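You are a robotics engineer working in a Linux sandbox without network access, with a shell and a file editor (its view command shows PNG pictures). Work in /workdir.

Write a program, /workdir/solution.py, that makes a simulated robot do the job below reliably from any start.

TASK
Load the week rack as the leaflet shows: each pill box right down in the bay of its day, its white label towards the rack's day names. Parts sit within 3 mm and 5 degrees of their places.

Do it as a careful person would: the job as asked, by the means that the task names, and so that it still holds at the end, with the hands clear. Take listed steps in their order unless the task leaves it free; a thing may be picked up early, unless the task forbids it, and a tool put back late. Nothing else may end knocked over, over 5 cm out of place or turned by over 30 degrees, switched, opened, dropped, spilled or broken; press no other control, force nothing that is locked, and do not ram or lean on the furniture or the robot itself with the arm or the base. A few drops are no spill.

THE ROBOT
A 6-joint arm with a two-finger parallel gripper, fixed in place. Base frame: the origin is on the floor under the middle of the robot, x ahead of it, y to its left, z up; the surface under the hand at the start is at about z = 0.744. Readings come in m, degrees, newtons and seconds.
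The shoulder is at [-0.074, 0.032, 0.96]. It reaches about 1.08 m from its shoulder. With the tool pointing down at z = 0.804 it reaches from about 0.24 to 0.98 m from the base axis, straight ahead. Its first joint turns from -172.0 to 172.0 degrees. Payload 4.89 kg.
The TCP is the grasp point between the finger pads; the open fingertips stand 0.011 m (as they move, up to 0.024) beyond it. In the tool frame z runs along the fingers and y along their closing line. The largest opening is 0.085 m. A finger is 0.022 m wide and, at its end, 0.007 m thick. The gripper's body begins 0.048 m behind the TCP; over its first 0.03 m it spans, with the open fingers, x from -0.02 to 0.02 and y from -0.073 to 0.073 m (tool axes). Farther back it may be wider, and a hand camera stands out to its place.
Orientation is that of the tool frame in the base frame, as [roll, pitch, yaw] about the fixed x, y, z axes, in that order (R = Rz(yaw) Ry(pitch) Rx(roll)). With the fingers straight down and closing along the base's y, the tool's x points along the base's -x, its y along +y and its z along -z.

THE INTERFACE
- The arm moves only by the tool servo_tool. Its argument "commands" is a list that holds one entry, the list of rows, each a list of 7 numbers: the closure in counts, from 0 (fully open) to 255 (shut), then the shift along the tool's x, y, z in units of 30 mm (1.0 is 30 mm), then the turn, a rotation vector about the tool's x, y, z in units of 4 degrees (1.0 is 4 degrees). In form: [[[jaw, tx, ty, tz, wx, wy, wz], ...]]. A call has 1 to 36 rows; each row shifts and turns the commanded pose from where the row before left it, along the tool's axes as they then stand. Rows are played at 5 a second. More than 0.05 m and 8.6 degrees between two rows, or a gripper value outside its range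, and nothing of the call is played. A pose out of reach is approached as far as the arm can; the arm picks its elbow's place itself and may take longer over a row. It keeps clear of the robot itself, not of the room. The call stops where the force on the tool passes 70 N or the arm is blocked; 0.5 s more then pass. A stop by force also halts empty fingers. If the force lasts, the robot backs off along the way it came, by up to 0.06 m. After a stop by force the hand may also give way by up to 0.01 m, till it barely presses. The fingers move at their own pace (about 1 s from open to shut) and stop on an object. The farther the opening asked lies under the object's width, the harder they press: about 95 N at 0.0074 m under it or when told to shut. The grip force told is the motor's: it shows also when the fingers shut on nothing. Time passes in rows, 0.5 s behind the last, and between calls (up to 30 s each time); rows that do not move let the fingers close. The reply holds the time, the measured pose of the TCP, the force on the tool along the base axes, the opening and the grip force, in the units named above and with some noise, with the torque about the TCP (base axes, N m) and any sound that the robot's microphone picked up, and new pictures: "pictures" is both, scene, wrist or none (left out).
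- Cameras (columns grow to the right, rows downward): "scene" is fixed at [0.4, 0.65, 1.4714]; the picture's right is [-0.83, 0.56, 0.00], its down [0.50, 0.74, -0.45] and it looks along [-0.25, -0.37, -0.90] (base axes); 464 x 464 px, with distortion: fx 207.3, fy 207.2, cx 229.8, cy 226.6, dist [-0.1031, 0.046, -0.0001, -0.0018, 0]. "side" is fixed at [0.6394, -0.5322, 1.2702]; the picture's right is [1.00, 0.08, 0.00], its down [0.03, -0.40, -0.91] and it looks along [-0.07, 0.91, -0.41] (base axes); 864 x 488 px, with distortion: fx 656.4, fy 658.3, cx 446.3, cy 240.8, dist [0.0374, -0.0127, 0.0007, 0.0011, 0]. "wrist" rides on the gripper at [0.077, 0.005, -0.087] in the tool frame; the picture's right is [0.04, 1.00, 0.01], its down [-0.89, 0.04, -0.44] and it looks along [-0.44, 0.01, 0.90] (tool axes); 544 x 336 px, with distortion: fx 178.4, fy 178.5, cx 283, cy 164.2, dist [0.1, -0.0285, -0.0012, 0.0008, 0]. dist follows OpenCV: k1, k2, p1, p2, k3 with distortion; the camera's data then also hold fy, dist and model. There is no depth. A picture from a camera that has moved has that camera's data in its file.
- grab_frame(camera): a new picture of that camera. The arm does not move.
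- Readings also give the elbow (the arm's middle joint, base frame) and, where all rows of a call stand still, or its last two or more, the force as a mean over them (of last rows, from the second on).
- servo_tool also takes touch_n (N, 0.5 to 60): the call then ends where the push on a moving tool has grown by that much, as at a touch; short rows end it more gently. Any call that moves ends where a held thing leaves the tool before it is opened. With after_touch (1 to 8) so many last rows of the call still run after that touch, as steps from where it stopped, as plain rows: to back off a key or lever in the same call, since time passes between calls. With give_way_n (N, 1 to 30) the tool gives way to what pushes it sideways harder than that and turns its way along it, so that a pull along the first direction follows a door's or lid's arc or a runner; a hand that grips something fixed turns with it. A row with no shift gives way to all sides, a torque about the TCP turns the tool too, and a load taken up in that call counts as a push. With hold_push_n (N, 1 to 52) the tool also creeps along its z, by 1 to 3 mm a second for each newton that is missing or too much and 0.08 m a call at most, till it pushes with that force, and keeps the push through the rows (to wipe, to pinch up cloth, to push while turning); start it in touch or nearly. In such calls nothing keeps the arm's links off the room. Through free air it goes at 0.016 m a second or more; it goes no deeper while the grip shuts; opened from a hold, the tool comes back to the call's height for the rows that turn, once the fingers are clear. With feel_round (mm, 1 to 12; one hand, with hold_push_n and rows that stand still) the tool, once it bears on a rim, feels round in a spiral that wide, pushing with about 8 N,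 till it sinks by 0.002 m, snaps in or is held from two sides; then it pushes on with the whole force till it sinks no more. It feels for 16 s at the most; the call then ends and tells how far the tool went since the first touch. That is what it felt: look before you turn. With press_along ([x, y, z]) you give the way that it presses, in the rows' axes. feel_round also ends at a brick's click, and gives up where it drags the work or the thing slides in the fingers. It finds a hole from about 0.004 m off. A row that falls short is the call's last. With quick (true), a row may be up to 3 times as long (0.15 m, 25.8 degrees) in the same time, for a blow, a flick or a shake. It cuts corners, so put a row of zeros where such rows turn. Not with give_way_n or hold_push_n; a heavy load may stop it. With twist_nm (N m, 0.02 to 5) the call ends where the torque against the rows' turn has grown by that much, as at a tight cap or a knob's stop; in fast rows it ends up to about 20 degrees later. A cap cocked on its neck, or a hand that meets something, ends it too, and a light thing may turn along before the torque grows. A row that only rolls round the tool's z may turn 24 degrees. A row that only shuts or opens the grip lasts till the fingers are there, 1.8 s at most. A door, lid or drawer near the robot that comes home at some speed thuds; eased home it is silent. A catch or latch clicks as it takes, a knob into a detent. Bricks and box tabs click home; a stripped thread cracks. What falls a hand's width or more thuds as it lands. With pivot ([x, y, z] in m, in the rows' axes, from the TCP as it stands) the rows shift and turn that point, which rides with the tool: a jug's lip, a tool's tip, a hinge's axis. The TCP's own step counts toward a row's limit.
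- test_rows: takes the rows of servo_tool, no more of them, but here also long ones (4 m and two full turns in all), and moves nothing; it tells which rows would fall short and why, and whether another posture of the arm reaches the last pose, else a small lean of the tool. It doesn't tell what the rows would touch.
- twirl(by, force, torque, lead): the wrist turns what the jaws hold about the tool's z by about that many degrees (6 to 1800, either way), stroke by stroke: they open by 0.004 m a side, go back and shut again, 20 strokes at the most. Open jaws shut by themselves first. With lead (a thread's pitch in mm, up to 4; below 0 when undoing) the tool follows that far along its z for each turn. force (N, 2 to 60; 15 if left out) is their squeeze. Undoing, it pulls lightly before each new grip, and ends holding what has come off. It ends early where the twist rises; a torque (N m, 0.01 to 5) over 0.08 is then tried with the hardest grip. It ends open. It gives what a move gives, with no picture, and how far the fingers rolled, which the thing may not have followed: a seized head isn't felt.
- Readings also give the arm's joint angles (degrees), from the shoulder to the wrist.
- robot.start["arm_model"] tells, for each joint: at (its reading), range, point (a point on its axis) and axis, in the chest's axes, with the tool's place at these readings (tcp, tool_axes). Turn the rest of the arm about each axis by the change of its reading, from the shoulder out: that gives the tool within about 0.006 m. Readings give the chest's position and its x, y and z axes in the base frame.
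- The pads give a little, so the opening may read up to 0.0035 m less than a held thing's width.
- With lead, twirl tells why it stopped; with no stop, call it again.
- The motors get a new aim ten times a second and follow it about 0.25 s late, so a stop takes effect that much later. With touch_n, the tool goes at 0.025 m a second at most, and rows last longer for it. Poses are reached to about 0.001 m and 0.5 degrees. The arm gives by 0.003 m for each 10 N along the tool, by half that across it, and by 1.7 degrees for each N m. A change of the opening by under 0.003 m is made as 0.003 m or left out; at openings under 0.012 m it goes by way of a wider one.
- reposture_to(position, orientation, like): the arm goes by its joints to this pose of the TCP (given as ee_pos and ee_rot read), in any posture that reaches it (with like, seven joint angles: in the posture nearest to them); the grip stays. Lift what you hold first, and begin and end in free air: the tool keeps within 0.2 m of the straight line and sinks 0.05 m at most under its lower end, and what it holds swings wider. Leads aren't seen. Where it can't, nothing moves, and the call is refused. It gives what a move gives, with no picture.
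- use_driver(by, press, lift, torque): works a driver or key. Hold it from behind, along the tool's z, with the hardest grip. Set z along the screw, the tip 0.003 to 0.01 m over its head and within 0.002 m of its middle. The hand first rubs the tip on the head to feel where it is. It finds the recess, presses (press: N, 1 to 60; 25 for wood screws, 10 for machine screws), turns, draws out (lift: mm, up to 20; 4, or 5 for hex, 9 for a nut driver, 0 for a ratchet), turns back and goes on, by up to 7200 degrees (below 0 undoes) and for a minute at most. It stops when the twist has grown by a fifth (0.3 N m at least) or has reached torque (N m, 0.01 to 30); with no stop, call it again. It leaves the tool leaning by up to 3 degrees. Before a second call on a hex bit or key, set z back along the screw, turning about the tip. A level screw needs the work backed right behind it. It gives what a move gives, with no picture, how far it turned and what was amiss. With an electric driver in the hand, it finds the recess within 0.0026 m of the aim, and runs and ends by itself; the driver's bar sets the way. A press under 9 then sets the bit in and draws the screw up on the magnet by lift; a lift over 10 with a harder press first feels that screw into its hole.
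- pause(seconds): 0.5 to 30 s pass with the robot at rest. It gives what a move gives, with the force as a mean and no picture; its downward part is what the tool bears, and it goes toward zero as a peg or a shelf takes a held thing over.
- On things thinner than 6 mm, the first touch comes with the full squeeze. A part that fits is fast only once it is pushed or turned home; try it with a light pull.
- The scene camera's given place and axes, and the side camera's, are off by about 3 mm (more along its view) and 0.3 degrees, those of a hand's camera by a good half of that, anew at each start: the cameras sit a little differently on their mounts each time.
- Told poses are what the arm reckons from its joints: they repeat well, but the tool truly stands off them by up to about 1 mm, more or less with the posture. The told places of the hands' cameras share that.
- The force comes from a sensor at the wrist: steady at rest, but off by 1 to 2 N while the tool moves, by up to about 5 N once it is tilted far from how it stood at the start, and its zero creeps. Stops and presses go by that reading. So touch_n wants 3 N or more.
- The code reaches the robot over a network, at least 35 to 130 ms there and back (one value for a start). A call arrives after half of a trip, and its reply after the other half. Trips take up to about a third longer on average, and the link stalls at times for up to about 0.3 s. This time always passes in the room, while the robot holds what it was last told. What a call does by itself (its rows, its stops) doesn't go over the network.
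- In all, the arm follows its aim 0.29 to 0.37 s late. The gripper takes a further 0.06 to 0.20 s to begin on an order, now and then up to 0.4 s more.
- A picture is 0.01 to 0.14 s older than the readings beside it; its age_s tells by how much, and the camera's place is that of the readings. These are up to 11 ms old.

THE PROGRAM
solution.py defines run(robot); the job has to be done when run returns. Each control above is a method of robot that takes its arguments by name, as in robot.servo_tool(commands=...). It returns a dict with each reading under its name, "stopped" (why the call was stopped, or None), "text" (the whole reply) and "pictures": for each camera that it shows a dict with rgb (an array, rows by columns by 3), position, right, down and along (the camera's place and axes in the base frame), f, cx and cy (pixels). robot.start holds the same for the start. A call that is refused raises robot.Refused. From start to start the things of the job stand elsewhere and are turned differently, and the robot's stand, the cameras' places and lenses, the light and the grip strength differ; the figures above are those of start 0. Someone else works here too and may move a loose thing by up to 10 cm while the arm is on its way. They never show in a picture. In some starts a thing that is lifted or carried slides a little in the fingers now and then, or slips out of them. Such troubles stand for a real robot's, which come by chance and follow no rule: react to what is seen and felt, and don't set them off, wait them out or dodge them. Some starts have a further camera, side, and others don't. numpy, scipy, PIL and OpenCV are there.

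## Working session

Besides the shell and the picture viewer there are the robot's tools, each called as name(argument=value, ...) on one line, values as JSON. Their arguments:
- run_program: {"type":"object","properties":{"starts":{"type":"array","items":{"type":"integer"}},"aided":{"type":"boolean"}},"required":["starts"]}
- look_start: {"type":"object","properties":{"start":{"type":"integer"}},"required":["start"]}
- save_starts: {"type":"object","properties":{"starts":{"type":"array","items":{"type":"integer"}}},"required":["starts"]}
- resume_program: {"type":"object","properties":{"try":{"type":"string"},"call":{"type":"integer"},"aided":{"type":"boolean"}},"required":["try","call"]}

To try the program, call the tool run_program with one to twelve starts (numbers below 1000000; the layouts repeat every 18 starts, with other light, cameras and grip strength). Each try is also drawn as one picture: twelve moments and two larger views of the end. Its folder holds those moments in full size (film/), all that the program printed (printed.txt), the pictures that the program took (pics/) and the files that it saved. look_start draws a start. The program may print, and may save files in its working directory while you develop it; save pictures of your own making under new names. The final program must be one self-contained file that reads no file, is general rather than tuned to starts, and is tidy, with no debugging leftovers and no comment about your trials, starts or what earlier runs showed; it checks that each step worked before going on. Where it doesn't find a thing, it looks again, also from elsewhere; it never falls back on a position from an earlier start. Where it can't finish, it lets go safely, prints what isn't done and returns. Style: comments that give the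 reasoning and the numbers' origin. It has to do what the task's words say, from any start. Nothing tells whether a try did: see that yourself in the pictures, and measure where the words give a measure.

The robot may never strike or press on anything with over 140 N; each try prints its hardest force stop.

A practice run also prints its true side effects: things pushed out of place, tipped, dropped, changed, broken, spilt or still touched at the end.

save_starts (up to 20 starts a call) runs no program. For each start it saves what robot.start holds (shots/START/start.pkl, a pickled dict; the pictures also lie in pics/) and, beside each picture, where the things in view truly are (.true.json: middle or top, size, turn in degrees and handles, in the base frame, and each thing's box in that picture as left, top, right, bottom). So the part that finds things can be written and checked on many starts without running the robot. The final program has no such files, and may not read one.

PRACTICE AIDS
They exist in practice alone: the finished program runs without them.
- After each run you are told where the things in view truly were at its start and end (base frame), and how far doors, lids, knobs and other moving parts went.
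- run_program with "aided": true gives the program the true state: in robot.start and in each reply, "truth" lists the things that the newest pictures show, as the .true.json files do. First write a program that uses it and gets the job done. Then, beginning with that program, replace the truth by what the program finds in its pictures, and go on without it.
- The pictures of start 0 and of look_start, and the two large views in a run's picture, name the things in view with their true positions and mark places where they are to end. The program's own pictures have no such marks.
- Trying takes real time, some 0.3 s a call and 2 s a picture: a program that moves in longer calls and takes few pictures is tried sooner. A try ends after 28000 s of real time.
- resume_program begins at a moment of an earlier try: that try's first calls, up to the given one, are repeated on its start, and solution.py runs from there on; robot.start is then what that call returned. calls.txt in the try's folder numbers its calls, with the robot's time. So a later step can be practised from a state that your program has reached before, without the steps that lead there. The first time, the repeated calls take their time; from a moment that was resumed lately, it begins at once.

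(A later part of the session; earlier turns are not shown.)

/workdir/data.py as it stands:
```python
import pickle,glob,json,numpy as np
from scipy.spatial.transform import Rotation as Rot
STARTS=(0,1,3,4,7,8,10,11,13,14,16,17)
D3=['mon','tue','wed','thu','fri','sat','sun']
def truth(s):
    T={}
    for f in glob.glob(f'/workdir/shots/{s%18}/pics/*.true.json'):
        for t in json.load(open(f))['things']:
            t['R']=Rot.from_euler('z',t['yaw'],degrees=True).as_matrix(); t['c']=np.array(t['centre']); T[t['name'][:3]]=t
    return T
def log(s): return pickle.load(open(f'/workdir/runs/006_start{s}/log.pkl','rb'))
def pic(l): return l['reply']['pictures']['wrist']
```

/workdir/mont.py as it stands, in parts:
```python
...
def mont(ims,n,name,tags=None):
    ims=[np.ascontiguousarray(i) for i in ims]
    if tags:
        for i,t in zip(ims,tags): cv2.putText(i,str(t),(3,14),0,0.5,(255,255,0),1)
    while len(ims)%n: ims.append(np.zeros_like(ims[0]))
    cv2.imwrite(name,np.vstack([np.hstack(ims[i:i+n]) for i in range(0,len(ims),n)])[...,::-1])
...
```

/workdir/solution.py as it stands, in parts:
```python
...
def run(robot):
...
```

View /workdir/pics/m.png

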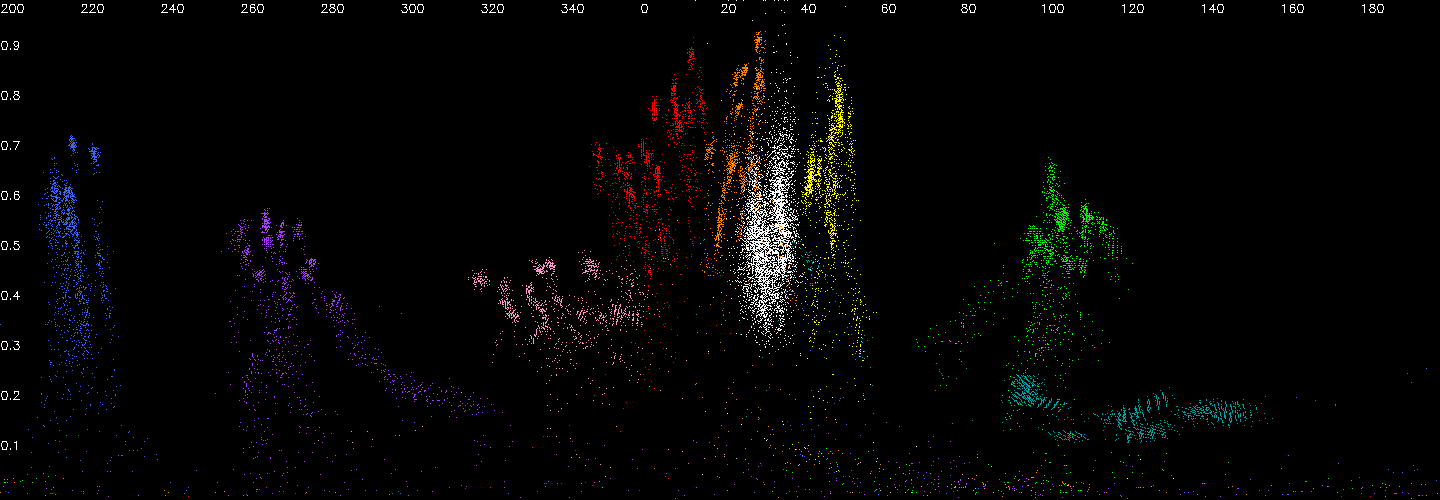

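```bash
mkdir -p /workdir/src; cd /workdir; cat > src/10_head.py <<'E'
"""Loads the week rack: seven pill boxes, Monday to Sunday, each into the bay of its day.

The wrist camera finds the rack by its row of coloured names. The rack then serves as a target
that gives the camera's mounting error, the table's height, the parts' size and the day colours
under the present light. Boxes are found by fitting a labelled cuboid to the pictures.

The bays leave no room for a finger between two boxes, so a box goes in held by its two narrow
ends. One that cannot be taken that way (too far out, hemmed in, fallen over) is first stood up
on a bare part of the table. Lengths are in metres and angles in radians.
"""
import itertools
from collections import namedtuple

import cv2
import numpy as np
from scipy.spatial.transform import Rotation

# The leaflet's steps take the days in this order. A box has the colour of its name on the rack.
DAYS = ("Monday", "Tuesday", "Wednesday", "Thursday", "Friday", "Saturday", "Sunday")
RAINBOW = np.array([[.65, .23, .20], [.80, .47, .19], [.81, .71, .24], [.33, .56, .25],
                    [.24, .38, .62], [.43, .30, .56], [.76, .47, .59]], np.float32)
WOOD, TABLE, WHITE, DARK = 7, 8, 9, 10      # colour classes that follow those of the seven days

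# The parts' design, measured in close pictures; one common scale factor is fitted at each run.
# Box axes: x across its thickness, y away from the labelled end, z up.
# Rack axes: x from Monday to Sunday, y away from the names. A seated box has the rack's axes.
BOX_HALF = np.array([.013, .025, .030])
BOX_ROUNDING = .0015
TOP_LABEL = (-.0237, -.0037)                # its span along y, on the top face
END_LABEL = (.003, .025)                    # its span along z, on the labelled end
RACK_HALF = np.array([.1136, .0468, .016])
BAY_PITCH, BAY_Y, BAY_HALF, BAY_DEPTH = .0306, .0130, (.0138, .0258), .0235
NAME_Y, NAME_HALF = -.0315, (.0137, .0126)
TRAY_FLOOR, TRAY_RIM = .005, .014           # heights over the table
ROUGH_TABLE_Z = .744                        # as told, to about 1 cm; only seeds the search

UP = np.array([0., 0., 1.])


class Trouble(Exception):
    """A step did not work out; the message says what was seen or felt."""


# ---------------------------------------------------------------------------------- geometry

def unit(v):
    return v / np.maximum(np.linalg.norm(v, axis=-1, keepdims=True), 1e-12)


def turn(rotation_vector):
    return Rotation.from_rotvec(rotation_vector).as_matrix()


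def turn_between(a, b):
    """The rotation vector that takes axes a to axes b, in the axes a."""
    return Rotation.from_matrix(a.T @ b).as_rotvec()


def heading(angle):
    return np.array([np.cos(angle), np.sin(angle), 0.])


def grid(*ranges):
    return np.array(list(itertools.product(*ranges)), float)


class Pose:
    """A place and three axes (columns); with half sizes it is also a solid cuboid."""

    def __init__(self, at, axes, half=None):
        self.at, self.axes, self.half = np.array(at, float), np.array(axes, float), half

    def __matmul__(self, inner):
        return Pose(self.outer(inner.at), self.axes @ inner.axes, inner.half)

    def inverse(self):
        return Pose(-self.at @ self.axes, self.axes.T)

    def outer(self, points):
        return np.asarray(points) @ self.axes.T + self.at

    def inner(self, points):
        return (points - self.at) @ self.axes

    def moved(self, shift, spin=(0., 0., 0.)):
        return Pose(self.at + shift, turn(spin) @ self.axes, self.half)

    def near(self, other, distance, degrees):
        return (np.linalg.norm(self.at - other.at) < distance
                and np.linalg.norm(turn_between(self.axes, other.axes)) < np.radians(degrees))

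    def extent(self, direction):
        """How far the cuboid reaches from its middle along a direction."""
        return np.abs(direction @ self.axes) @ self.half

    def distance(self, points):
        """Distance of points from the cuboid, below zero inside it."""
        beyond = np.abs(self.inner(points)) - self.half
        return np.linalg.norm(np.maximum(beyond, 0), axis=-1) + np.minimum(beyond.max(-1), 0)

    def hides(self, eye, points):
        """Whether the cuboid stands between an eye and each of the points."""
        start = self.inner(eye)
        way = self.inner(points) - start + 1e-12
        a, b = (-self.half - start) / way, (self.half - start) / way
        enters, leaves = np.minimum(a, b).max(-1), np.maximum(a, b).min(-1)
        return (enters < leaves) & (leaves > 0) & (enters < .985)


def block(low, high):
    low, high = np.array(low), np.array(high)
    return Pose((low + high) / 2, np.eye(3), np.abs(high - low) / 2)


def robust_fit(misfit, spread, start, tolerance):
    """Gauss-Newton on misfits in pixels. Those well over the tolerance count little, and each
    parameter is drawn gently to zero, by its spread."""
    x = np.array(start, float)
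    for _ in range(3):
        error = misfit(x)
        slope = np.column_stack([(misfit(x + step) - error) * 1e3
                                 for step in np.diag(spread) * 1e-3])
        weighted = slope.T / (tolerance ** 2 + error ** 2)
        x -= spread * np.linalg.solve(weighted @ slope + np.eye(len(x)),
                                      weighted @ error + x / spread)
    return x


E
cat > src/20_vision.py <<'E'
# ---------------------------------------------------------------------------------- pictures

CELL, MAP_CELLS = .005, 560                 # maps from above cover 1.4 m to each side of the base


def cell_of(points):
    return np.rint(np.asarray(points)[..., :2] / CELL).astype(int) + MAP_CELLS // 2


def map_points(z):
    x, y = np.meshgrid(*[(np.arange(MAP_CELLS) - MAP_CELLS // 2) * CELL] * 2)
    return np.dstack([x, y, np.full_like(x, z)])


def sample(image, pixels, smooth=cv2.INTER_LINEAR):
    """An image's values at pixel places of any shape; zero outside of it."""
    flat = pixels.reshape(-1, 2).astype(np.float32)
    folded = np.resize(flat, (len(flat) // 1024 + 1, 1024, 2))     # remap limits each side
    values = cv2.remap(image, folded, None, smooth)
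    return values.reshape(-1, *image.shape[2:])[:len(flat)].reshape(
        pixels.shape[:-1] + image.shape[2:])


def tint(rgb):
    """Hue (angle) and saturation (size) as one complex number: shade changes it little."""
    hsv = cv2.cvtColor(np.float32(rgb).reshape(-1, 1, 3), cv2.COLOR_RGB2HSV)[:, 0]
    return (hsv[:, 1] * np.exp(1j * np.radians(hsv[:, 0]))).reshape(np.shape(rgb)[:-1])


def white_of(rgb):
    """The colour cast, taken from the palest things in view (leaflet, trays, labels)."""
    pixels = rgb[rgb.max(-1) < .98]
    palest = pixels[pixels.min(-1) >= np.percentile(pixels.min(-1), 97)].mean(0)
    return palest / palest.mean()


class Palette:
    """Sorts pixels into the seven day colours, wood, table, white and dark."""

    def __init__(self, white, colours):
        self.white, self.colours = white, colours

    def classify(self, rgb):
        seen = tint(cv2.GaussianBlur(rgb, (0, 0), .6) / self.white)
        misfits = []
        for known in tint(self.colours[:TABLE] / self.white):
            # Gloss and shade change the saturation far more than the hue.
            off = (seen - known) * np.conj(known) / abs(known)
            misfits.append((off.real / (.22 * abs(known))) ** 2 + (off.imag / .055) ** 2)
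        misfits.append(np.abs(seen - tint(self.colours[TABLE] / self.white)) ** 2 / .06 ** 2)
        misfits.append(np.abs(seen) ** 2 / .06 ** 2)
        misfits = np.array(misfits)
        shares = np.exp((misfits.min(0) - misfits) / 2)
        lit = np.clip((rgb.max(-1) + np.ptp(rgb, axis=-1) - .16) / .06, 0, 1)
        return np.float32([*(shares / shares.sum(0) * lit), 1 - lit])


class View:
    """A picture with its camera; hand holds the solids of the gripper, which hide things."""

    def __init__(self, picture, hand=()):
        self.rgb = np.float32(picture["rgb"]) / 255
        axes = np.column_stack([picture["right"], picture["down"], picture["along"]])
        self.camera = self.told = Pose(picture["position"], Rotation.from_matrix(axes).as_matrix())
        self.focal = np.array([picture["f"], picture.get("fy", picture["f"])])
        self.middle = np.array([picture["cx"], picture["cy"]])
        self.lens = np.array(picture.get("dist", np.zeros(5)), float)
        self.hand, self.classes = list(hand), None

    def remount(self, error):
        """Corrects the told camera by a shift and a turn in its own axes."""
        self.camera = self.told @ Pose(error[:3], turn(error[3:]))

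    def distort(self, x, y):
        k1, k2, p1, p2, k3 = self.lens
        r2 = x * x + y * y
        gain = 1 + r2 * (k1 + r2 * (k2 + r2 * k3))
        return np.stack([x * gain + 2 * p1 * x * y + p2 * (r2 + 2 * x * x),
                         y * gain + 2 * p2 * x * y + p1 * (r2 + 2 * y * y)], -1)

    def project(self, points):
        local = self.camera.inner(points)
        depth = np.maximum(local[..., 2], 1e-3)
        x, y = local[..., 0] / depth, local[..., 1] / depth
        # Beyond the picture's corners the lens polynomial folds back into the picture.
        far = np.hypot(x, y) > 1.05 * np.linalg.norm(self.middle / self.focal)
        return np.where(far[..., None], -99., self.distort(x, y) * self.focal + self.middle)

    def ray(self, pixel):
        flat = wanted = (pixel - self.middle) / self.focal
        for _ in range(12):
            flat = flat + .8 * (wanted - self.distort(*flat))
        return unit(self.camera.axes @ [*flat, 1.])

    def point_at(self, pixel, z):
        ray = self.ray(pixel)
        return self.camera.at + ray * (z - self.camera.at[2]) / min(ray[2], -1e-3)

    def frames(self, pixels, margin=2):
        height, width = self.rgb.shape[:2]
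        return ((pixels > margin) & (pixels < np.array([width, height]) - 1 - margin)).all(-1)

    def shows(self, points, solids=()):
        shown = self.frames(self.project(points))
        for solid in [*self.hand, *solids]:
            shown &= ~solid.hides(self.camera.at, points)
        return shown

    def from_above(self, image, z):
        return sample(image, self.project(map_points(z)))


class Edges:
    """Where a model's edges show in a view, each sought across its own direction.

    strength(pixels, change) rates the places along each search line; change is the colour step
    there, going outward. The best place is then centred on its step, to a part of a pixel."""

    STEP = .25

    def __init__(self, view, points, along, outward, reach, strength):
        start = view.project(points)
        tangent = view.project(points + along * 1e-4) - start
        normal = unit(tangent[:, ::-1] * [1, -1])
        normal *= np.sign(((view.project(points + outward * 1e-4) - start) * normal).sum(1))[:, None]
        offsets = np.arange(-reach - 1.5, reach + 1.51, self.STEP)
        pixels = start[:, None] + offsets[:, None] * normal[:, None]
        change = (sample(view.rgb, pixels + normal[:, None] * .5, cv2.INTER_CUBIC)
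                  - sample(view.rgb, pixels - normal[:, None] * .5, cv2.INTER_CUBIC))
        rating = strength(pixels, normal[:, None], change)
        rating = rating * (np.abs(offsets) <= reach) * np.exp(-.5 * (offsets / reach) ** 2)
        best, each = rating.argmax(1), np.arange(len(points))
        step = np.einsum("nsc,nc->ns", change, unit(change[each, best]))
        place = offsets[best]
        for _ in range(3):
            window = step * (np.abs(offsets - place[:, None]) <= 1.25)
            peak = np.maximum(window - .6 * window.max(1, keepdims=True), 0)
            place = peak @ offsets / (peak.sum(1) + 1e-9)
        self.view, self.normal = view, normal
        self.pixels = start + place[:, None] * normal
        self.found = (rating[each, best] > .012) & view.frames(self.pixels)   # over the grain

    def misfit(self, points):
        """Pixels between each edge and its model point; edges not found are far outliers."""
        across = ((self.view.project(points) - self.pixels) * self.normal).sum(1)
        return np.where(self.found, across, 99.)


def best_matches(pattern, yaws, count):
    """Slides and turns a pattern of (x, y, map) over maps from above; gives the separate places
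    where the mean of the maps' values is highest, as (value, pose)."""
    best = np.full((MAP_CELLS, MAP_CELLS), -np.inf)
    best_yaw = np.zeros_like(best)
    for yaw in yaws:
        total, axes = 0, turn(UP * yaw)
        for x, y, values in pattern:
            column, row = np.rint(axes[:2, :2] @ [x, y] / CELL).astype(int)
            total = total + np.roll(values, (-row, -column), (0, 1))
        best_yaw[total > best] = yaw
        best = np.maximum(best, total)
    places, matches = map_points(0.), []
    for _ in range(count):
        cell = np.unravel_index(best.argmax(), best.shape)
        matches.append((best[cell] / len(pattern), Pose(places[cell], turn(UP * best_yaw[cell]))))
        best[np.linalg.norm(places - places[cell], axis=-1) < .02] = -np.inf
    return matches


# ---------------------------------------------------------------------------------- the rack

def scale_of(rack):
    return rack.half[0] / RACK_HALF[0]


def on_rack(rack, flat):
    """Base-frame points of (x, y) places on the rack's top, given at the design's size."""
    flat = np.asarray(flat, float)
    height = np.full(flat.shape[:-1] + (1,), RACK_HALF[2])
    return rack.outer(np.concatenate([flat, height], -1) * scale_of(rack))


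def seat_of(rack, day):
    """The pose of a day's box when it is right down in its bay."""
    scale = scale_of(rack)
    mouth = on_rack(rack, [(day - 3) * BAY_PITCH, BAY_Y])
    return Pose(mouth + UP * (BOX_HALF[2] - BAY_DEPTH) * scale, rack.axes, BOX_HALF * scale)


def name_patch(rack, day, part=.8, count=7):
    spread = np.linspace(-part, part, count)
    return on_rack(rack, grid(spread, spread) * NAME_HALF + [(day - 3) * BAY_PITCH, NAME_Y])


def rack_outline():
    """Points round every bay and name: place, outward direction, and day (-1 for a bay)."""
    rows = []
    for day in range(7):
        for y, half, kind in ((BAY_Y, BAY_HALF, -1), (NAME_Y, NAME_HALF, day)):
            for out in np.array([[1, 0], [-1, 0], [0, 1], [0, -1]]):
                for part in (-.65, -.22, .22, .65):
                    place = (out + out[::-1] * part) * half + [(day - 3) * BAY_PITCH, y]
                    rows.append([*place, *out, 0, kind])
    rows = np.array(rows)
    return rows[:, :2], rows[:, 2:5], rows[:, 5].astype(int)


def rack_guesses(view, top_z, scale):
    """Rough poses of the rack, from rows of patches in the rainbow's order; the best first."""
    seen = tint(view.rgb / white_of(view.rgb))
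    pixels, pattern = view.project(map_points(top_z)), []
    for day, known in enumerate(tint(RAINBOW)):
        alike = (np.exp(-(np.angle(seen * np.conj(known)) / .45) ** 2)
                 * np.clip(np.abs(seen) / abs(known) * 2.5 - .5, 0, 1))
        pattern.append(((day - 3) * BAY_PITCH * scale, NAME_Y * scale,
                        cv2.blur(sample(np.float32(alike), pixels), (3, 3))))
    half = RACK_HALF * scale
    return [(value, Pose(pose.at + UP * (top_z - half[2]), pose.axes, half))
            for value, pose in best_matches(pattern, np.radians(np.arange(0, 360, 3)), 5)
            if value > .45]


def fit_rack(views, rack, reaches, solids=(), mount=None):
    """Fits the rack to the edges of its bays and names, sought ever nearer (reaches, pixels).

    With mount, the camera's mounting error and the rack's size are fitted too. Gives the rack,
    the share of its visible edges that agree, and the mounting error."""
    places, outward, days = rack_outline()
    # The spreads of the mount are the told ones: about 2 mm and 0.2 degrees.
    spread = np.array([.01, .01, .01, .1] + ([] if mount is None else
                                            [.04, .002, .002, .003, .004, .004, .004]))
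    x = np.zeros(4) if mount is None else np.r_[np.zeros(5), mount]
    # Going outward a bay turns from dark to light, and a name from its colour to wood.
    wood = np.array([.7, .58, .4])
    chroma = wood - RAINBOW[days] - (wood - RAINBOW[days]).mean(1, keepdims=True)
    expected = unit(np.where(days[:, None] < 0, wood, chroma))

    def posed(x):
        moved = rack.moved(x[:3], UP * x[3])
        if mount is not None:
            moved.half = rack.half * (1 + x[4])
            for view in views:
                view.remount(x[5:])
        return moved

    def misfit(x):
        points = on_rack(posed(x), places)
        return np.concatenate([edges.misfit(points)[shown] for edges, shown in found])

    for reach in reaches:
        now = posed(x)
        points, out = on_rack(now, places), outward @ now.axes.T
        found = [(Edges(view, points, np.cross(UP, out), out, reach,
                        lambda _, __, change: np.einsum("nsc,nc->ns", change, expected)),
                  view.shows(points, solids)) for view in views]
        if sum(shown.sum() for _, shown in found) < 12:
            return rack, 0., mount
        x = robust_fit(misfit, spread, x, reach / 5)
    return posed(x), np.mean(np.abs(misfit(x)) < .7), x[5:]


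def read_palette(overview, views, rack):
    """The colours under this light: the days' and the wood's from the rack, the table's from
    round it."""
    def gather(points, solids=()):
        return np.concatenate([sample(view.rgb, view.project(points))[view.shows(points, solids)]
                               for view in views])

    colours = []
    for day in range(7):
        patch = gather(name_patch(rack, day))
        vivid = np.ptp(patch, axis=1)       # the lettering is the less vivid half
        colours.append(np.median(patch[vivid >= np.median(vivid)], 0))
    along = np.linspace(-.1, .1, 21)
    back_wall = (RACK_HALF[1] + BAY_Y + BAY_HALF[1]) / 2
    colours.append(np.median(gather(on_rack(rack, grid(along, [back_wall]))), 0))
    round_it = rack.outer(grid(along * 1.5, [-.13, -.1, .1, .13], [-rack.half[2]]))
    colours.append(np.median(gather(round_it, [rack]), 0))
    return Palette(white_of(overview.rgb), np.float32(colours))


E
cat > build.sh <<'E'
#!/bin/bash
# ./build.sh [dev]
cd /workdir; cat src/[0-8]*.py > solution.py; cp solution.py sol.py
if [ "$1" = dev ]; then cat src/9*.py >> solution.py; fi
python3 -c "import solution"
E
chmod +x build.sh; ./build.sh; cat > t_rack.py <<'E'
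from data import *; from sol import *; import time,pickle
np.set_printoptions(linewidth=200,precision=2,suppress=True)
hand0=[block((-.013,s*.041,-.03),(.013,s*.056,.012)) for s in (1,-1)]+[block((-.02,-.073,-.08),(.02,.073,-.02))]
def view(l):
    t=Pose(l['last']['ee_pos'],Rot.from_euler('xyz',l['last']['ee_rot'],degrees=True).as_matrix())
    return View(pic(l),[t@h for h in hand0])
def yaw(p): return np.degrees(np.arctan2(p.axes[1,0],p.axes[0,0]))
if __name__=='__main__':
  out={};RES=[]
  for s in STARTS:
    L=log(s);T=truth(s);r=T['wee']; V=[view(l) for l in L]; t0=time.time()
    g0=rack_guesses(V[0],.775,.97); g=rack_guesses(V[1],.775,.97)
    rk,q1,_=fit_rack([V[1]],g[0][1],(6,4,3,2))
    rk,q2,m=fit_rack(V[1:8],rk,(6,3,2,1.5),mount=np.zeros(6))
    out[s]=(rk,m,read_palette(V[0],V[2:6],rk))
    places,outward,days=rack_outline(); P=on_rack(rk,places); o=outward@rk.axes.T
    wood = np.array([.7, .58, .4]); chroma = wood - RAINBOW[days] - (wood - RAINBOW[days]).mean(1, keepdims=True); ex = unit(np.where(days[:, None] < 0, wood, chroma))
    for v in V[2:6]:
        e=Edges(v,P,np.cross(UP,o),o,2,lambda _,__,c:np.einsum("nsc,nc->ns",c,ex)); a=e.misfit(P); b=e.misfit(P+o*.001)
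        RES.append(np.where(e.found&v.shows(P),-a/(b-a+1e-9),np.nan))
    per=np.array([(fit_rack([v],rk,(2,1.5))[0].at-rk.at)*1000 for v in V[1:8]])
    print(s,np.array([g0[0][0],g[0][0],q1,q2]),'g0',(g0[0][1].at-r['c'])[:2]*1000,'err',(rk.at-r['c'])*1000,round(yaw(rk)-r['yaw'],1),'scale',round(scale_of(rk)/r['size'][0]*.2352,4),'mount',m[:3]*1000,np.degrees(m[3:]),'per',per.std(0),round(time.time()-t0,1))
  pickle.dump(out,open('racks.pkl','wb'))
  print(np.nanmedian(np.array(RES).reshape(-1,7,2,4,4),axis=(0,4)).reshape(7,8))
E
python3 t_rack.py
```

```text
0 [0.95 0.88 0.94 0.94] g0 [ 1. -1.] err [ 0.55 -0.77  0.87] 0.5 scale 1.0096 mount [ 1.3  -0.08 -4.11] [-0.13  0.28 -0.39] per [0.08 0.06 0.3 ] 0.6
1 [0.88 0.86 0.94 0.97] g0 [ 3. -2.] err [-1.11 -0.97 -0.05] -0.4 scale 1.0143 mount [ 2.07  0.91 -2.43] [-0.01  0.11 -0.08] per [0.06 0.08 0.24] 0.6
3 [0.9  0.86 0.93 0.57] g0 [-10.  -8.] err [-2.7  -0.79 -2.49] -0.3 scale 1.0177 mount [-0.42 -2.6  -0.7 ] [-0.42  0.27  0.07] per [0.97 0.52 1.11] 0.6
4 [0.92 0.91 0.89 0.91] g0 [ 1. -4.] err [-0.21 -0.76  0.98] 0.7 scale 0.9992 mount [ 1.33 -0.24 -1.45] [-0.28  0.42 -0.17] per [0.07 0.09 0.26] 0.6
7 [0.81 0.83 0.92 0.91] g0 [-10. -16.] err [ 0.6  -0.8   0.21] 0.3 scale 1.0045 mount [-0.32  0.09 -0.6 ] [-0.21  0.25 -0.09] per [0.1  0.17 0.22] 0.6
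8 [0.8  0.9  0.74 0.8 ] g0 [-11. -17.] err [0.56 0.64 0.56] 0.2 scale 0.9951 mount [1.99 2.46 1.01] [-0.22  0.58  0.01] per [0.14 0.29 0.48] 0.6
10 [0.88 0.88 0.94 0.93] g0 [-3. -9.] err [ 0.02 -1.09  0.34] -0.1 scale 1.0104 mount [0.79 0.35 1.28] [-0.05  0.14  0.06] per [0.1  0.13 0.11] 0.6
11 [0.85 0.88 0.92 0.94] g0 [ 7. -3.] err [-1.56  0.87  0.08] 0.1 scale 1.0122 mount [ 1.12 -0.29  2.47] [-0.04  0.37 -0.05] per [0.09 0.13 0.36] 0.6
13 [0.88 0.88 0.92 0.94] g0 [0. 5.] err [ 1.   -0.05 -0.37] 0.6 scale 1.0089 mount [ 0.31  1.11 -1.04] [-0.3  -0.07 -0.2 ] per [0.16 0.14 0.4 ] 0.6
14 [0.9  0.83 0.94 0.96] g0 [ 1. -1.] err [0.43 1.54 0.3 ] -0.2 scale 1.013 mount [-0.99  1.52 -1.23] [-0.22  0.18 -0.  ] per [0.07 0.18 0.33] 0.6
16 [0.84 0.78 0.94 0.97] g0 [ -3. -13.] err [ 1.2  -0.51  0.88] 0.6 scale 1.0095 mount [1.33 2.12 1.62] [-0.16  0.24 -0.17] per [0.1  0.1  0.18] 0.6
17 [0.88 0.85 0.92 0.94] g0 [ -1. -14.] err [-0.49 -0.22  0.38] -0.1 scale 1.0085 mount [1.14 0.9  3.89] [-0.16  0.3   0.12] per [0.13 0.04 0.26] 0.6
[[-0.38 -0.19 -0.45 -0.6  -0.23  0.24  0.11  0.06]
 [-0.34 -0.24 -0.46 -0.54 -0.33  0.17  0.18  0.41]
 [-0.27 -0.3  -0.45 -0.53  0.49  0.21  0.4   0.32]
 [-0.31 -0.28 -0.46 -0.49  0.04  0.04  0.13  0.1 ]
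 [-0.31 -0.31 -0.5  -0.47  0.06 -0.05  0.07  0.05]
 [-0.27 -0.36 -0.51 -0.48  0.16 -0.09  0.1   0.12]
 [-0.24 -0.34 -0.53 -0.42  0.24 -0.35  0.46  0.36]]
```

```bash
cd /workdir; python3 - <<'E'
s=open('src/20_vision.py').read()
s=s.replace('''np.array([picture["cx"], picture["cy"]])
''','''np.array([picture["cx"], picture["cy"]]) - .5   # told from a pixel's corner
''')
s=s.replace('''    def frames(self, pixels''','''    def span(self, length, point):
        """About how many pixels a length covers at a point."""
        return length * self.focal[0] / np.linalg.norm(point - self.camera.at)

    def frames(self, pixels''')
s=s.replace('''        start = view.project(points)
        tangent''','''        start = view.project(points)
        self.reach = reach = max(1.5, round(view.span(reach, points.mean(0)) * 2) / 2)
        tangent''')
s=s.replace("sought ever nearer (reaches, pixels).","sought ever nearer (reaches).")
s=s.replace("x = robust_fit(misfit, spread, x, reach / 5)","x = robust_fit(misfit, spread, x, found[-1][0].reach / 5)")
s+='''# ---------------------------------------------------------------------------------- the boxes

def on_label(points, margin=0.):
    """Whether points of a box's skin (design size) lie on one of its two white labels."""
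    _, y, z = np.moveaxis(points, -1, 0)
    top = (z > BOX_HALF[2] - 1e-6) & (y < TOP_LABEL[1] + margin)
    end = (y < 1e-6 - BOX_HALF[1]) & (z > END_LABEL[0] - margin) & (z < END_LABEL[1] + margin)
    return top | end


def box_skin():
    """Tiles of about 6 mm over a box: middles, normals, areas and whether they are label."""
    counts, rows = np.array([4, 7, 8]), []
    for axis, side in itertools.product(range(3), (-1, 1)):
        ranges = [[side] if a == axis else (np.arange(n) * 2 + 1) / n - 1
                  for a, n in enumerate(counts)]
        area = np.prod(np.delete(2 * BOX_HALF / counts, axis))
        rows += [[*point, *np.eye(3)[axis] * side, area] for point in grid(*ranges) * BOX_HALF]
    rows = np.array(rows)
    return rows[:, :3], rows[:, 3:6], rows[:, 6], on_label(rows[:, :3])


def box_ridges():
    """Points along a box's twelve edges, with the normals of the two faces that meet there."""
    rows, axes = [], np.eye(3)
    for (a, b), sa, sb in itertools.product(((0, 1), (0, 2), (1, 2)), (-1, 1), (-1, 1)):
        c = 3 - a - b
        for along in np.linspace(-1, 1, round(BOX_HALF[c] / .002)) * (BOX_HALF[c] - .004):
            rows.append([(axes[a] * sa + axes[b] * sb) * BOX_HALF + axes[c] * along,
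                         axes[a] * sa, axes[b] * sb])
    return np.array(rows).swapaxes(0, 1)


SKIN, RIDGES = box_skin(), box_ridges()


def colour_of(view, day, rack):
    """How much each pixel has a day's colour, and where that day's name on the rack shows."""
    name = np.zeros(view.rgb.shape[:2], np.uint8)
    corners = view.project(name_patch(rack, day, 1.2, 2))
    if (corners > -99).all():
        cv2.fillConvexPoly(name, cv2.convexHull(np.int32(np.rint(corners))), 1)
    return view.classes[day] * (1 - name), name


def patches_of(view, day, rack):
    """The patches of a day's colour: each as its middle (pixels) and its mask."""
    mask = np.uint8(colour_of(view, day, rack)[0] > .5)
    mask = cv2.morphologyEx(mask, cv2.MORPH_OPEN, np.ones((3, 3)))     # blurred rims of others
    count, numbers = cv2.connectedComponents(cv2.dilate(mask, np.ones((3, 3))))
    masks = [numbers == number for number in range(1, count)]
    return [(np.argwhere(mask).mean(0)[::-1], mask) for mask in masks]


class Sighting:
    """One patch of a day's colour in one view, against which poses of the box are rated."""

    def __init__(self, view, day, rack, mask, solids):
        self.view, self.day, self.solids = view, day, solids
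        colour, name = colour_of(view, day, rack)
        self.area = (colour * mask).sum()
        # Another box or the hand may be in front, so they speak less against a pose.
        others = view.classes[:WOOD].sum(0) - view.classes[day] + view.classes[DARK]
        self.maps = np.float32(np.dstack([colour, view.classes[WHITE],
                                          (1 - .6 * others) * (1 - name)]))

    def agreement(self, places, axes, scale):
        """Overlap over union of what is seen and what each of many poses would show."""
        tiles, normals, areas, label = SKIN
        view = self.view
        points = places[:, None] + (tiles * scale) @ axes.swapaxes(1, 2)
        to_eye = view.camera.at - points
        facing = np.maximum((to_eye * (normals @ axes.swapaxes(1, 2))).sum(-1), 0)
        # Pixels for each unit of solid angle, which grows towards a wide picture's rim.
        middle = places.mean(0)
        sight = middle - view.camera.at
        across = np.linalg.svd(sight[None])[2][1:] * np.linalg.norm(sight) * 1e-3
        density = abs(np.linalg.det(view.project(middle + across) - view.project(middle))) * 1e6
        weight = areas * scale ** 2 * facing / np.linalg.norm(to_eye, axis=-1) ** 3 * density
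        for solid in self.solids:
            weight *= ~solid.hides(view.camera.at, points)
        colour, white, counts = np.moveaxis(sample(self.maps, view.project(points)), -1, 0)
        coloured = (weight * colour)[:, ~label].sum(1)
        labelled = (weight * white)[:, label].sum(1)
        union = (weight * counts).sum(1) + np.maximum(self.area - coloured, 0)
        return (coloured + labelled) / (union + 1)

    def edges(self, box, reach):
        """Points of the box's outline and of its top label's inner edge (box axes), and where
        they show."""
        view, scale = self.view, box.half[0] / BOX_HALF[0]
        points, first, second = RIDGES
        to_eye = box.inner(view.camera.at) - points * scale
        outline = ((first * to_eye).sum(1) * (second * to_eye).sum(1) < 0) & ~on_label(points, .003)
        along = np.cross(first, second)
        out = unit(np.cross(along, to_eye))
        out *= np.sign((out * (first + second)).sum(1))[:, None]
        points = points + BOX_ROUNDING * (out - first - second)
        points, along, out = points[outline], along[outline], out[outline]
        if unit(box.inner(view.camera.at) - UP * box.half)[2] > .3:
            border = grid(np.linspace(-.008, .008, 5), [TOP_LABEL[1]], [BOX_HALF[2]])
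            points = np.vstack([points, border])
            along, out = np.vstack([along, [[1, 0, 0]] * 5]), np.vstack([out, [[0, -1, 0]] * 5])
        points = points * scale

        def strength(pixels, normal, change):
            inside, outside = (sample(view.classes[self.day], pixels + side * 2 * normal)
                               for side in (-1, 1))
            return np.linalg.norm(change, axis=-1) * np.maximum(inside - outside, 0)

        edges = Edges(view, box.outer(points), along @ box.axes.T, out @ box.axes.T, reach, strength)
        edges.shown = view.shows(box.outer(points + out * .0015), self.solids)
        return points, edges


def agreement(sightings, places, axes, scale):
    return np.mean([each.agreement(places, axes, scale) for each in sightings], 0)


def rating_of(sightings, box):
    return agreement(sightings, box.at[None], box.axes[None], box.half[0] / BOX_HALF[0])[0]


def climb(sightings, box, freedoms):
    """Improves a pose's agreement by ever smaller trial steps. Each row of freedoms is a first
    step's size: a shift and a turn."""
    random = np.random.default_rng(0)
    for size in (1, .7, .5, .3, .2):
        steps = random.normal(size=(20 * len(freedoms), len(freedoms))) @ freedoms * size
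        steps[0] = 0
        values = agreement(sightings, box.at + steps[:, :3], turn(steps[:, 3:]) @ box.axes,
                           box.half[0] / BOX_HALF[0])
        box = box.moved(*np.split(steps[values.argmax()], 2))
    return box


def fit_box(sightings, box, freedoms):
    """Fits a nearly right pose to the box's edges; gives it and the share of edges that agree."""
    def posed(x):
        return box.moved(*np.split(x @ freedoms, 2))

    def misfit(x):
        now = posed(x)
        return np.concatenate([edges.misfit(now.outer(points))[edges.shown]
                               for points, edges in found])

    x = np.zeros(len(freedoms))
    for reach in (.005, .0025, .0015):
        found = [each.edges(posed(x), reach) for each in sightings]
        if sum(edges.shown.sum() for _, edges in found) < 8:
            return box, 0.
        x = robust_fit(misfit, np.ones(len(x)), x, found[0][1].reach / 4)
    return posed(x), np.mean(np.abs(misfit(x)) < .8)


def freedoms(shifts=(), turns=()):
    return np.array([[*v, 0, 0, 0] for v in shifts] + [[0, 0, 0, *v] for v in turns], float)


Found = namedtuple("Found", "pose overlap edges")
STANDING = turn(np.outer(np.radians(np.arange(0, 360, 15)), UP))
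ANY_WAY_UP = Rotation.random(2500, random_state=0).as_matrix()         # about 15 degrees apart


def locate_box(sightings, middle, half, standing):
    """The pose that best explains the sightings of a box whose middle is roughly known."""
    if standing:
        shifts, attitudes, tries = grid(*[[-.006, 0, .006]] * 2, [0]), STANDING, 2
        ways = freedoms(np.diag([.004, .004, .002]), [UP * .15])
    else:
        shifts, attitudes, tries = np.zeros((1, 3)), ANY_WAY_UP, 10
        ways = freedoms(np.eye(3) * .004, np.eye(3) * .15)
    places = np.repeat(middle + shifts, len(attitudes), 0)
    axes = np.tile(attitudes, (len(shifts), 1, 1))
    values = agreement(sightings, places, axes, half[0] / BOX_HALF[0])
    results = []
    for _ in range(tries):
        best = values.argmax()
        values[np.einsum("nij,ij->n", axes, axes[best]) > 2.3] = -1    # within 50 degrees of it
        box = climb(sightings, Pose(places[best], axes[best], half), ways)
        box, edges = fit_box(sightings, box, ways)
        results.append(Found(box, rating_of(sightings, box), edges))
    return max(results, key=lambda found: found.overlap + .2 * found.edges)


'''
open('src/20_vision.py','w').write(s)
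s=open('src/10_head.py').read()
s=s.replace("(.0138, .0258)","(.0135, .0253)")
open('src/10_head.py','w').write(s)
E
./build.sh; python3 t_rack.py | cut -c1-170 | head -12
cat > t_box.py <<'E'
from t_rack import *; from mont import mont; import sys
RK=pickle.load(open('racks.pkl','rb'))
COL=np.array([(255,0,0),(255,128,0),(255,255,0),(0,255,0),(60,100,255),(170,60,255),(255,150,200),(130,90,50),(0,90,90),(255,255,255),(0,0,0)],np.float32)
def draw(im,v,b,col=(0,255,255),k=1,o=(0,0)):
    C=grid([-1,1],[-1,1],[-1,1]); U=(v.project(b.outer(C*b.half))-o+.5)*k-.5
    for i in range(8):
        for j in range(i):
            if np.abs(C[i]-C[j]).sum()==2: cv2.line(im,tuple(np.int32(U[i]*16)),tuple(np.int32(U[j]*16)),col,1,cv2.LINE_AA,4)
def seg(v): return np.uint8(np.einsum('khw,kc->hwc',v.classes,COL))
if __name__=='__main__':
  ims=[];E={'hover':[],'group':[],'over':[]}
  for s in STARTS:
    L=log(s);T=truth(s); V=[view(l) for l in L]; rk,m,pal=RK[s]; z0=rk.at[2]-rk.half[2]; half=BOX_HALF*scale_of(rk)
    for v in V: v.remount(m); v.classes=pal.classify(v.rgb)
    for l,v in zip(L,V):
        if l['tag']=='rack': continue
        kind=l['tag'] if l['tag'] in E else 'hover'
        if kind=='group' and s in (3,7,8,14) and l is not L[9]: ims+=[np.uint8(v.rgb*255),seg(v),seg(V[0])]
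        for d,n in enumerate(D3):
            t=T[n]
            if kind=='hover' and n!=l['tag']: continue
            if kind=='group' and np.linalg.norm((t['c']-v.camera.at)[:2])>.25: continue
            if not v.shows(t['c'][None])[0]: continue
            u=v.project(t['c']); P=patches_of(v,d,rk)
            P=[p for p in P if np.linalg.norm(p[0]-u)<v.span(.04,t['c'])]
            if not P: print(s,kind,n,'no patch'); continue
            mid,mask=max(P,key=lambda p:p[1].sum()); t0=time.time()
            f=locate_box([Sighting(v,d,rk,mask,[])],v.point_at(mid,z0+half[2]+.003),half,True)
            e=np.r_[(f.pose.at-t['c'])*1000,(yaw(f.pose)-t['yaw']+180)%360-180,f.overlap,f.edges,time.time()-t0]; E[kind].append(e)
            if np.abs(e[:3]).max()>(3 if kind=='hover' else 5 if kind=='group' else 25) or (kind!='over' and (abs(e[3])>4 or f.overlap<.75)): print(s,kind,n,e)
  for k,e in E.items(): print(k,len(e),np.median(e,0),np.std(e,0),np.min(e,0)[4:6])
  mont(ims,3,'pics/m.png')
E
python3 t_box.py
```

```text
0 [0.95 0.87 0.02 0.02] g0 [ 1. -1.] err [ 2.44  5.13 -2.53] -0.9 scale 0.9581 mount [-0.09 -0.27 -0.54] [ 0.01 -0.    0.  ] per [1.36 0.85 0.38] 15.5
1 [0.89 0.87 0.   0.01] g0 [3. 3.] err [ 8.37  6.25 -2.16] -0.9 scale 0.9655 mount [-0.03 -0.36 -0.5 ] [ 0.01 -0.   -0.  ] per [1.25 1.2  0.88] 14.9
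3 [0.89 0.87 0.03 0.01] g0 [-5. -3.] err [3.   1.96 0.89] 1.7 scale 0.9685 mount [ 0.01 -0.12 -0.32] [ 0. -0. -0.] per [0.63 1.   0.2 ] 20.3
4 [0.92 0.91 0.02 0.01] g0 [1. 1.] err [-0.05  5.58 -3.39] 1.7 scale 1.011 mount [-0.05 -0.28 -0.5 ] [ 0.01 -0.    0.  ] per [1.03 1.26 0.69] 13.5
7 [0.81 0.82 0.02 0.02] g0 [-10. -11.] err [-1.56 -6.3   9.49] -4.4 scale 1.0388 mount [ 0.   -0.03 -0.21] [ 0.  0. -0.] per [0.35 0.34 0.17] 20.0
8 [0.83 0.9  0.08 0.01] g0 [-11. -12.] err [ 3.09  2.1  12.2 ] -2.8 scale 1.0207 mount [ 0.09 -0.26 -0.48] [0.01 0.   0.  ] per [1.34 0.95 0.44] 14.1
10 [0.88 0.87 0.05 0.04] g0 [ 2. -4.] err [-1.9  -0.15  1.21] -3.8 scale 1.0075 mount [ 0.21 -0.55 -0.87] [0.02 0.01 0.  ] per [2.52 1.16 0.76] 17.1
11 [0.86 0.88 0.07 0.03] g0 [7. 2.] err [13.94 13.96  0.11] -4.3 scale 0.9591 mount [-0.17 -0.77 -0.67] [ 0.03 -0.01 -0.  ] per [2.2  2.08 1.1 ] 12.0
13 [0.88 0.88 0.02 0.06] g0 [0. 5.] err [-0.36  6.33 -6.54] 2.3 scale 0.9719 mount [ 0.13 -0.39 -0.63] [ 0.02  0.01 -0.  ] per [1.66 1.07 0.47] 13.0
14 [0.91 0.84 0.08 0.02] g0 [6. 4.] err [-4.15  5.43 -5.47] -1.1 scale 0.9726 mount [ 0.09 -0.24 -0.49] [0.01 0.   0.  ] per [1.08 0.98 0.57] 10.7
16 [0.85 0.78 0.04 0.03] g0 [-3. -8.] err [-2.12  8.25  3.05] 6.6 scale 0.985 mount [-0.06 -0.47 -0.77] [ 0.02 -0.    0.  ] per [0.95 2.42 0.66] 13.7
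17 [0.87 0.84 0.04 0.03] g0 [-1. -9.] err [2.75 4.58 3.54] 4.3 scale 1.0185 mount [ 0.01 -0.4  -0.53] [ 0.02  0.   -0.  ] per [0.97 1.59 0.42] 15.6
0 hover mon [-0.05 -1.67  3.54  0.09  0.91  1.    0.03]
0 hover fri [ 1.02 -0.39 -3.56 -0.21  0.87  0.88  0.04]
0 hover wed [ 1.51 -1.09  3.61 -0.17  0.78  0.9   0.04]
0 group tue [ 5.35  1.9  -8.55  0.58  0.66  0.76  0.04]
0 group wed [-2.77 -0.36  7.17 -0.78  0.72  0.97  0.04]
0 hover tue [ 21.32  -3.36  -1.48 179.57   0.65   0.6    0.04]
1 hover tue [ 3.78  1.1  -8.17 -3.97  0.75  0.56  0.04]
1 group thu [ 0.82  1.28 -4.89  7.49  0.86  1.    0.03]
1 hover wed [ 3.18 -2.31  2.61 -0.62  0.87  0.98  0.03]
1 hover sat [ 1.98  3.41 -5.16 -0.29  0.7   0.52  0.03]
1 group sat [  5.14   5.99 -10.74 -14.02   0.79   0.47   0.03]
3 hover mon [-3.88 -0.48  2.7   0.54  0.92  0.96  0.04]
3 hover fri [-4.55  1.85  1.54  0.47  0.83  0.87  0.04]
3 group sun [-2.14 -6.98  4.47  0.37  0.95  1.    0.04]
3 hover thu [-4.31 -1.42  2.01 -0.42  0.97  1.    0.04]
3 hover sun [ 1.21 -3.14  2.99 -0.8   0.94  0.98  0.04]
4 hover mon [ 2.88  3.07 -7.11  0.16  0.9   1.    0.04]
4 group tue [  5.39   1.   -11.12  -0.24   0.8    0.98   0.04]
4 group thu [  2.91 -13.96  -3.63 175.62   0.44   0.42   0.04]
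4 hover tue [ 3.9  -0.05 -8.29  0.71  0.83  0.9   0.04]
4 hover thu [ 2.45 -1.88 -5.83 -0.27  0.9   0.85  0.04]
4 hover wed [-0.52  4.48 -7.63 -1.23  0.89  0.96  0.04]
4 hover fri [ 2.29  2.67 -4.41  1.48  0.7   0.84  0.04]
4 group fri [ 12.03  17.32  -2.72 177.64   0.8    0.7    0.04]
4 group sat [ 2.05  5.26 -9.55 -0.06  0.9   0.98  0.04]
4 hover sat [ 3.18  0.73 -6.95 -0.54  0.91  0.96  0.04]
4 hover sun [-0.64  4.88 -3.26  1.48  0.97  0.94  0.04]
7 over wed [ -28.56  -34.08   12.22 -148.06    0.5     0.44    0.04]
7 hover mon [-2.56 -2.65  4.82 10.14  0.74  0.17  0.04]
7 group sat no patch
7 hover sat no patch
7 hover fri [ 10.26  -3.72   8.64 176.27   0.66   0.28   0.04]
7 hover wed [-0.81  1.53 -3.1  -0.18  0.73  0.62  0.04]
7 hover tue [ 1.54  2.98 -8.81  0.04  0.97  0.98  0.04]
7 group wed [ 0.26  0.48  0.57 -3.65  0.72  0.59  0.04]
7 group thu [ 12.8    1.8    4.47 -90.78   0.73   0.3    0.04]
7 group sun [ -8.03 -19.89   5.78 -89.8    0.61   0.44   0.04]
7 hover sun [ 0.25  2.48 -2.67 -3.56  0.74  0.62  0.04]
7 hover thu [  2.6   -2.71   6.37 -17.05   0.7    0.29   0.04]
8 hover tue [ 2.11 -4.27  3.84 -4.09  0.87  0.73  0.04]
8 group tue [-3.77 -2.48  8.59 -0.89  0.85  0.71  0.04]
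8 group thu [ -1.32 -12.22  11.73  -0.91   0.62   0.38   0.03]
8 group sat [-1.62 -7.44  7.39 -0.13  0.67  0.62  0.03]
8 hover sat [ 2.59 -3.08 -8.07 -0.11  0.71  0.87  0.04]
8 hover thu [-3.71 -2.07  1.52 -3.44  0.78  0.62  0.04]
8 hover mon [ 4.2   3.14 -6.48 -0.31  0.92  1.    0.04]
8 hover fri [-0.44 -5.49  9.74 -0.25  0.75  0.67  0.04]
8 group fri [ 14.63  -2.53   9.42 -88.6    0.64   0.62   0.04]
8 group sun [ 2.12 -6.93  6.98  4.35  0.74  0.73  0.04]
8 hover sun [-2.13 -4.74  1.89 -3.91  0.81  0.67  0.04]
8 hover wed [ 4.54  0.12 -2.02 -1.36  0.79  0.71  0.04]
10 group sat [  0.54   1.73 -11.74   1.04   0.95   0.63   0.04]
10 group tue [ 1.13  4.09 -7.55  0.42  0.69  0.71  0.04]
10 group wed [ 0.64  0.5  -5.27  0.3   0.84  1.    0.03]
10 group thu [-3.43  2.27 -7.56  6.18  0.91  0.65  0.04]
10 group fri [ 0.78 -0.64  1.5  -1.17  0.68  0.96  0.04]
10 hover tue [ 1.11  0.02 -3.16 -0.51  0.94  0.81  0.04]
10 hover thu [-1.89  0.31 -3.85  7.86  0.9   0.54  0.04]
11 over tue no patch
11 over thu no patch
11 over fri no patch
11 over sun [  16.91   34.16  -10.74 -161.5     0.39    0.31    0.04]
11 hover tue no patch
11 group thu no patch
11 group sat [17.67 -3.13 -4.85 85.61  0.49  0.75  0.04]
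11 hover sat [-2.56 -2.25  6.02  1.85  0.85  0.79  0.04]
11 hover thu no patch
11 hover fri no patch
11 hover wed [-0.21 -1.92 -6.1  -9.79  0.67  0.46  0.04]
11 group wed [ 1.27 -2.62  1.25  0.85  0.66  0.98  0.04]
11 group fri no patch
11 group sun [  13.24   17.54   -4.18 -176.3     0.51    0.67    0.04]
11 hover sun [-3.88 -3.06  6.87 -0.26  0.85  0.95  0.04]
11 hover mon [ 1.33 -1.6   5.21 -1.03  0.83  0.76  0.04]
13 group tue [  28.29    8.68  -15.93 -161.78    0.59    0.36    0.04]
13 hover tue [  25.03    9.1   -11.38 -176.09    0.62    0.46    0.04]
13 hover sat [ 2.93 -1.96 -6.62 -2.81  0.76  0.66  0.04]
13 hover wed [ 0.45 -3.03  2.04 -0.61  0.77  1.    0.04]
13 hover fri [-1.49 -2.1  -0.07  0.52  0.72  0.96  0.04]
13 group wed [-5.06 -1.32  2.63 -0.82  0.87  1.    0.04]
13 group thu [-1.65 -0.94 -1.25 -0.79  0.73  1.    0.04]
13 group sun [  1.07 -13.73 -17.11 -18.62   0.65   0.42   0.03]
14 over sat [  34.36    8.8   -12.55 -179.78    0.45    0.42    0.04]
14 group sat [  24.89    9.97  -11.09 -175.41    0.75    0.6     0.04]
14 hover sat [ 21.75   6.43  -6.03 179.86   0.71   0.6    0.04]
14 group tue [   8.45  -18.34   -9.   -177.49    0.95    0.62    0.04]
14 group sun [ 0.43  6.82 -9.88  4.03  0.84  0.72  0.04]
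14 hover sun [-3.7  -0.22  1.94  0.14  0.9   0.88  0.04]
16 over thu [-32.65 -25.8   -4.66 179.39   0.33   0.35   0.04]
16 hover sun [ 1.37 -3.32  1.36  0.26  0.93  0.98  0.04]
16 group tue [-0.77 -2.62  0.32  0.96  0.72  0.98  0.04]
16 group thu [-2.28 -5.22  3.44  0.44  0.83  0.95  0.04]
16 group sun [-4.6  -3.88  5.76 -0.44  0.95  0.86  0.04]
16 hover thu [-3.75 -1.14  2.66 -0.44  0.83  0.83  0.04]
16 group sat [-2.76 -1.73 -5.95 -1.29  0.77  0.59  0.04]
16 hover fri [-1.78 -4.03  0.52  0.66  0.91  0.98  0.04]
16 hover sat [ -4.9   13.69   4.47 179.81   0.52   0.74   0.04]
17 group mon [ 3.18  0.72 -8.07 -0.16  0.92  0.93  0.03]
17 group thu [-2.   -1.07 -5.68  1.58  0.77  0.88  0.04]
17 hover thu [ 0.85 -0.96 -3.99  1.47  0.82  0.52  0.03]
17 group tue [ 0.22 -3.38 -5.73  0.55  0.84  1.    0.03]
17 group wed [ 6.46 -1.53 -2.27  0.43  0.77  0.98  0.03]
17 group sat [ 10.03 -39.65  -4.14 139.77   0.59   0.16   0.03]
hover 80 [ 0.66 -1.41 -0.45 -0.1   0.85  0.88  0.04] [ 4.92  2.97  4.19 44.21  0.09  0.19  0.  ] [0.52 0.17]
group 68 [ 0.65 -1.26 -2.01 -0.07  0.8   0.84  0.04] [ 6.42  7.6   5.92 58.33  0.11  0.21  0.  ] [0.44 0.16]
over 73 [-0.31 -0.55 -2.45  0.06  0.8   0.88  0.04] [ 8.6   9.65  6.32 51.37  0.13  0.17  0.  ] [0.33 0.31]
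```

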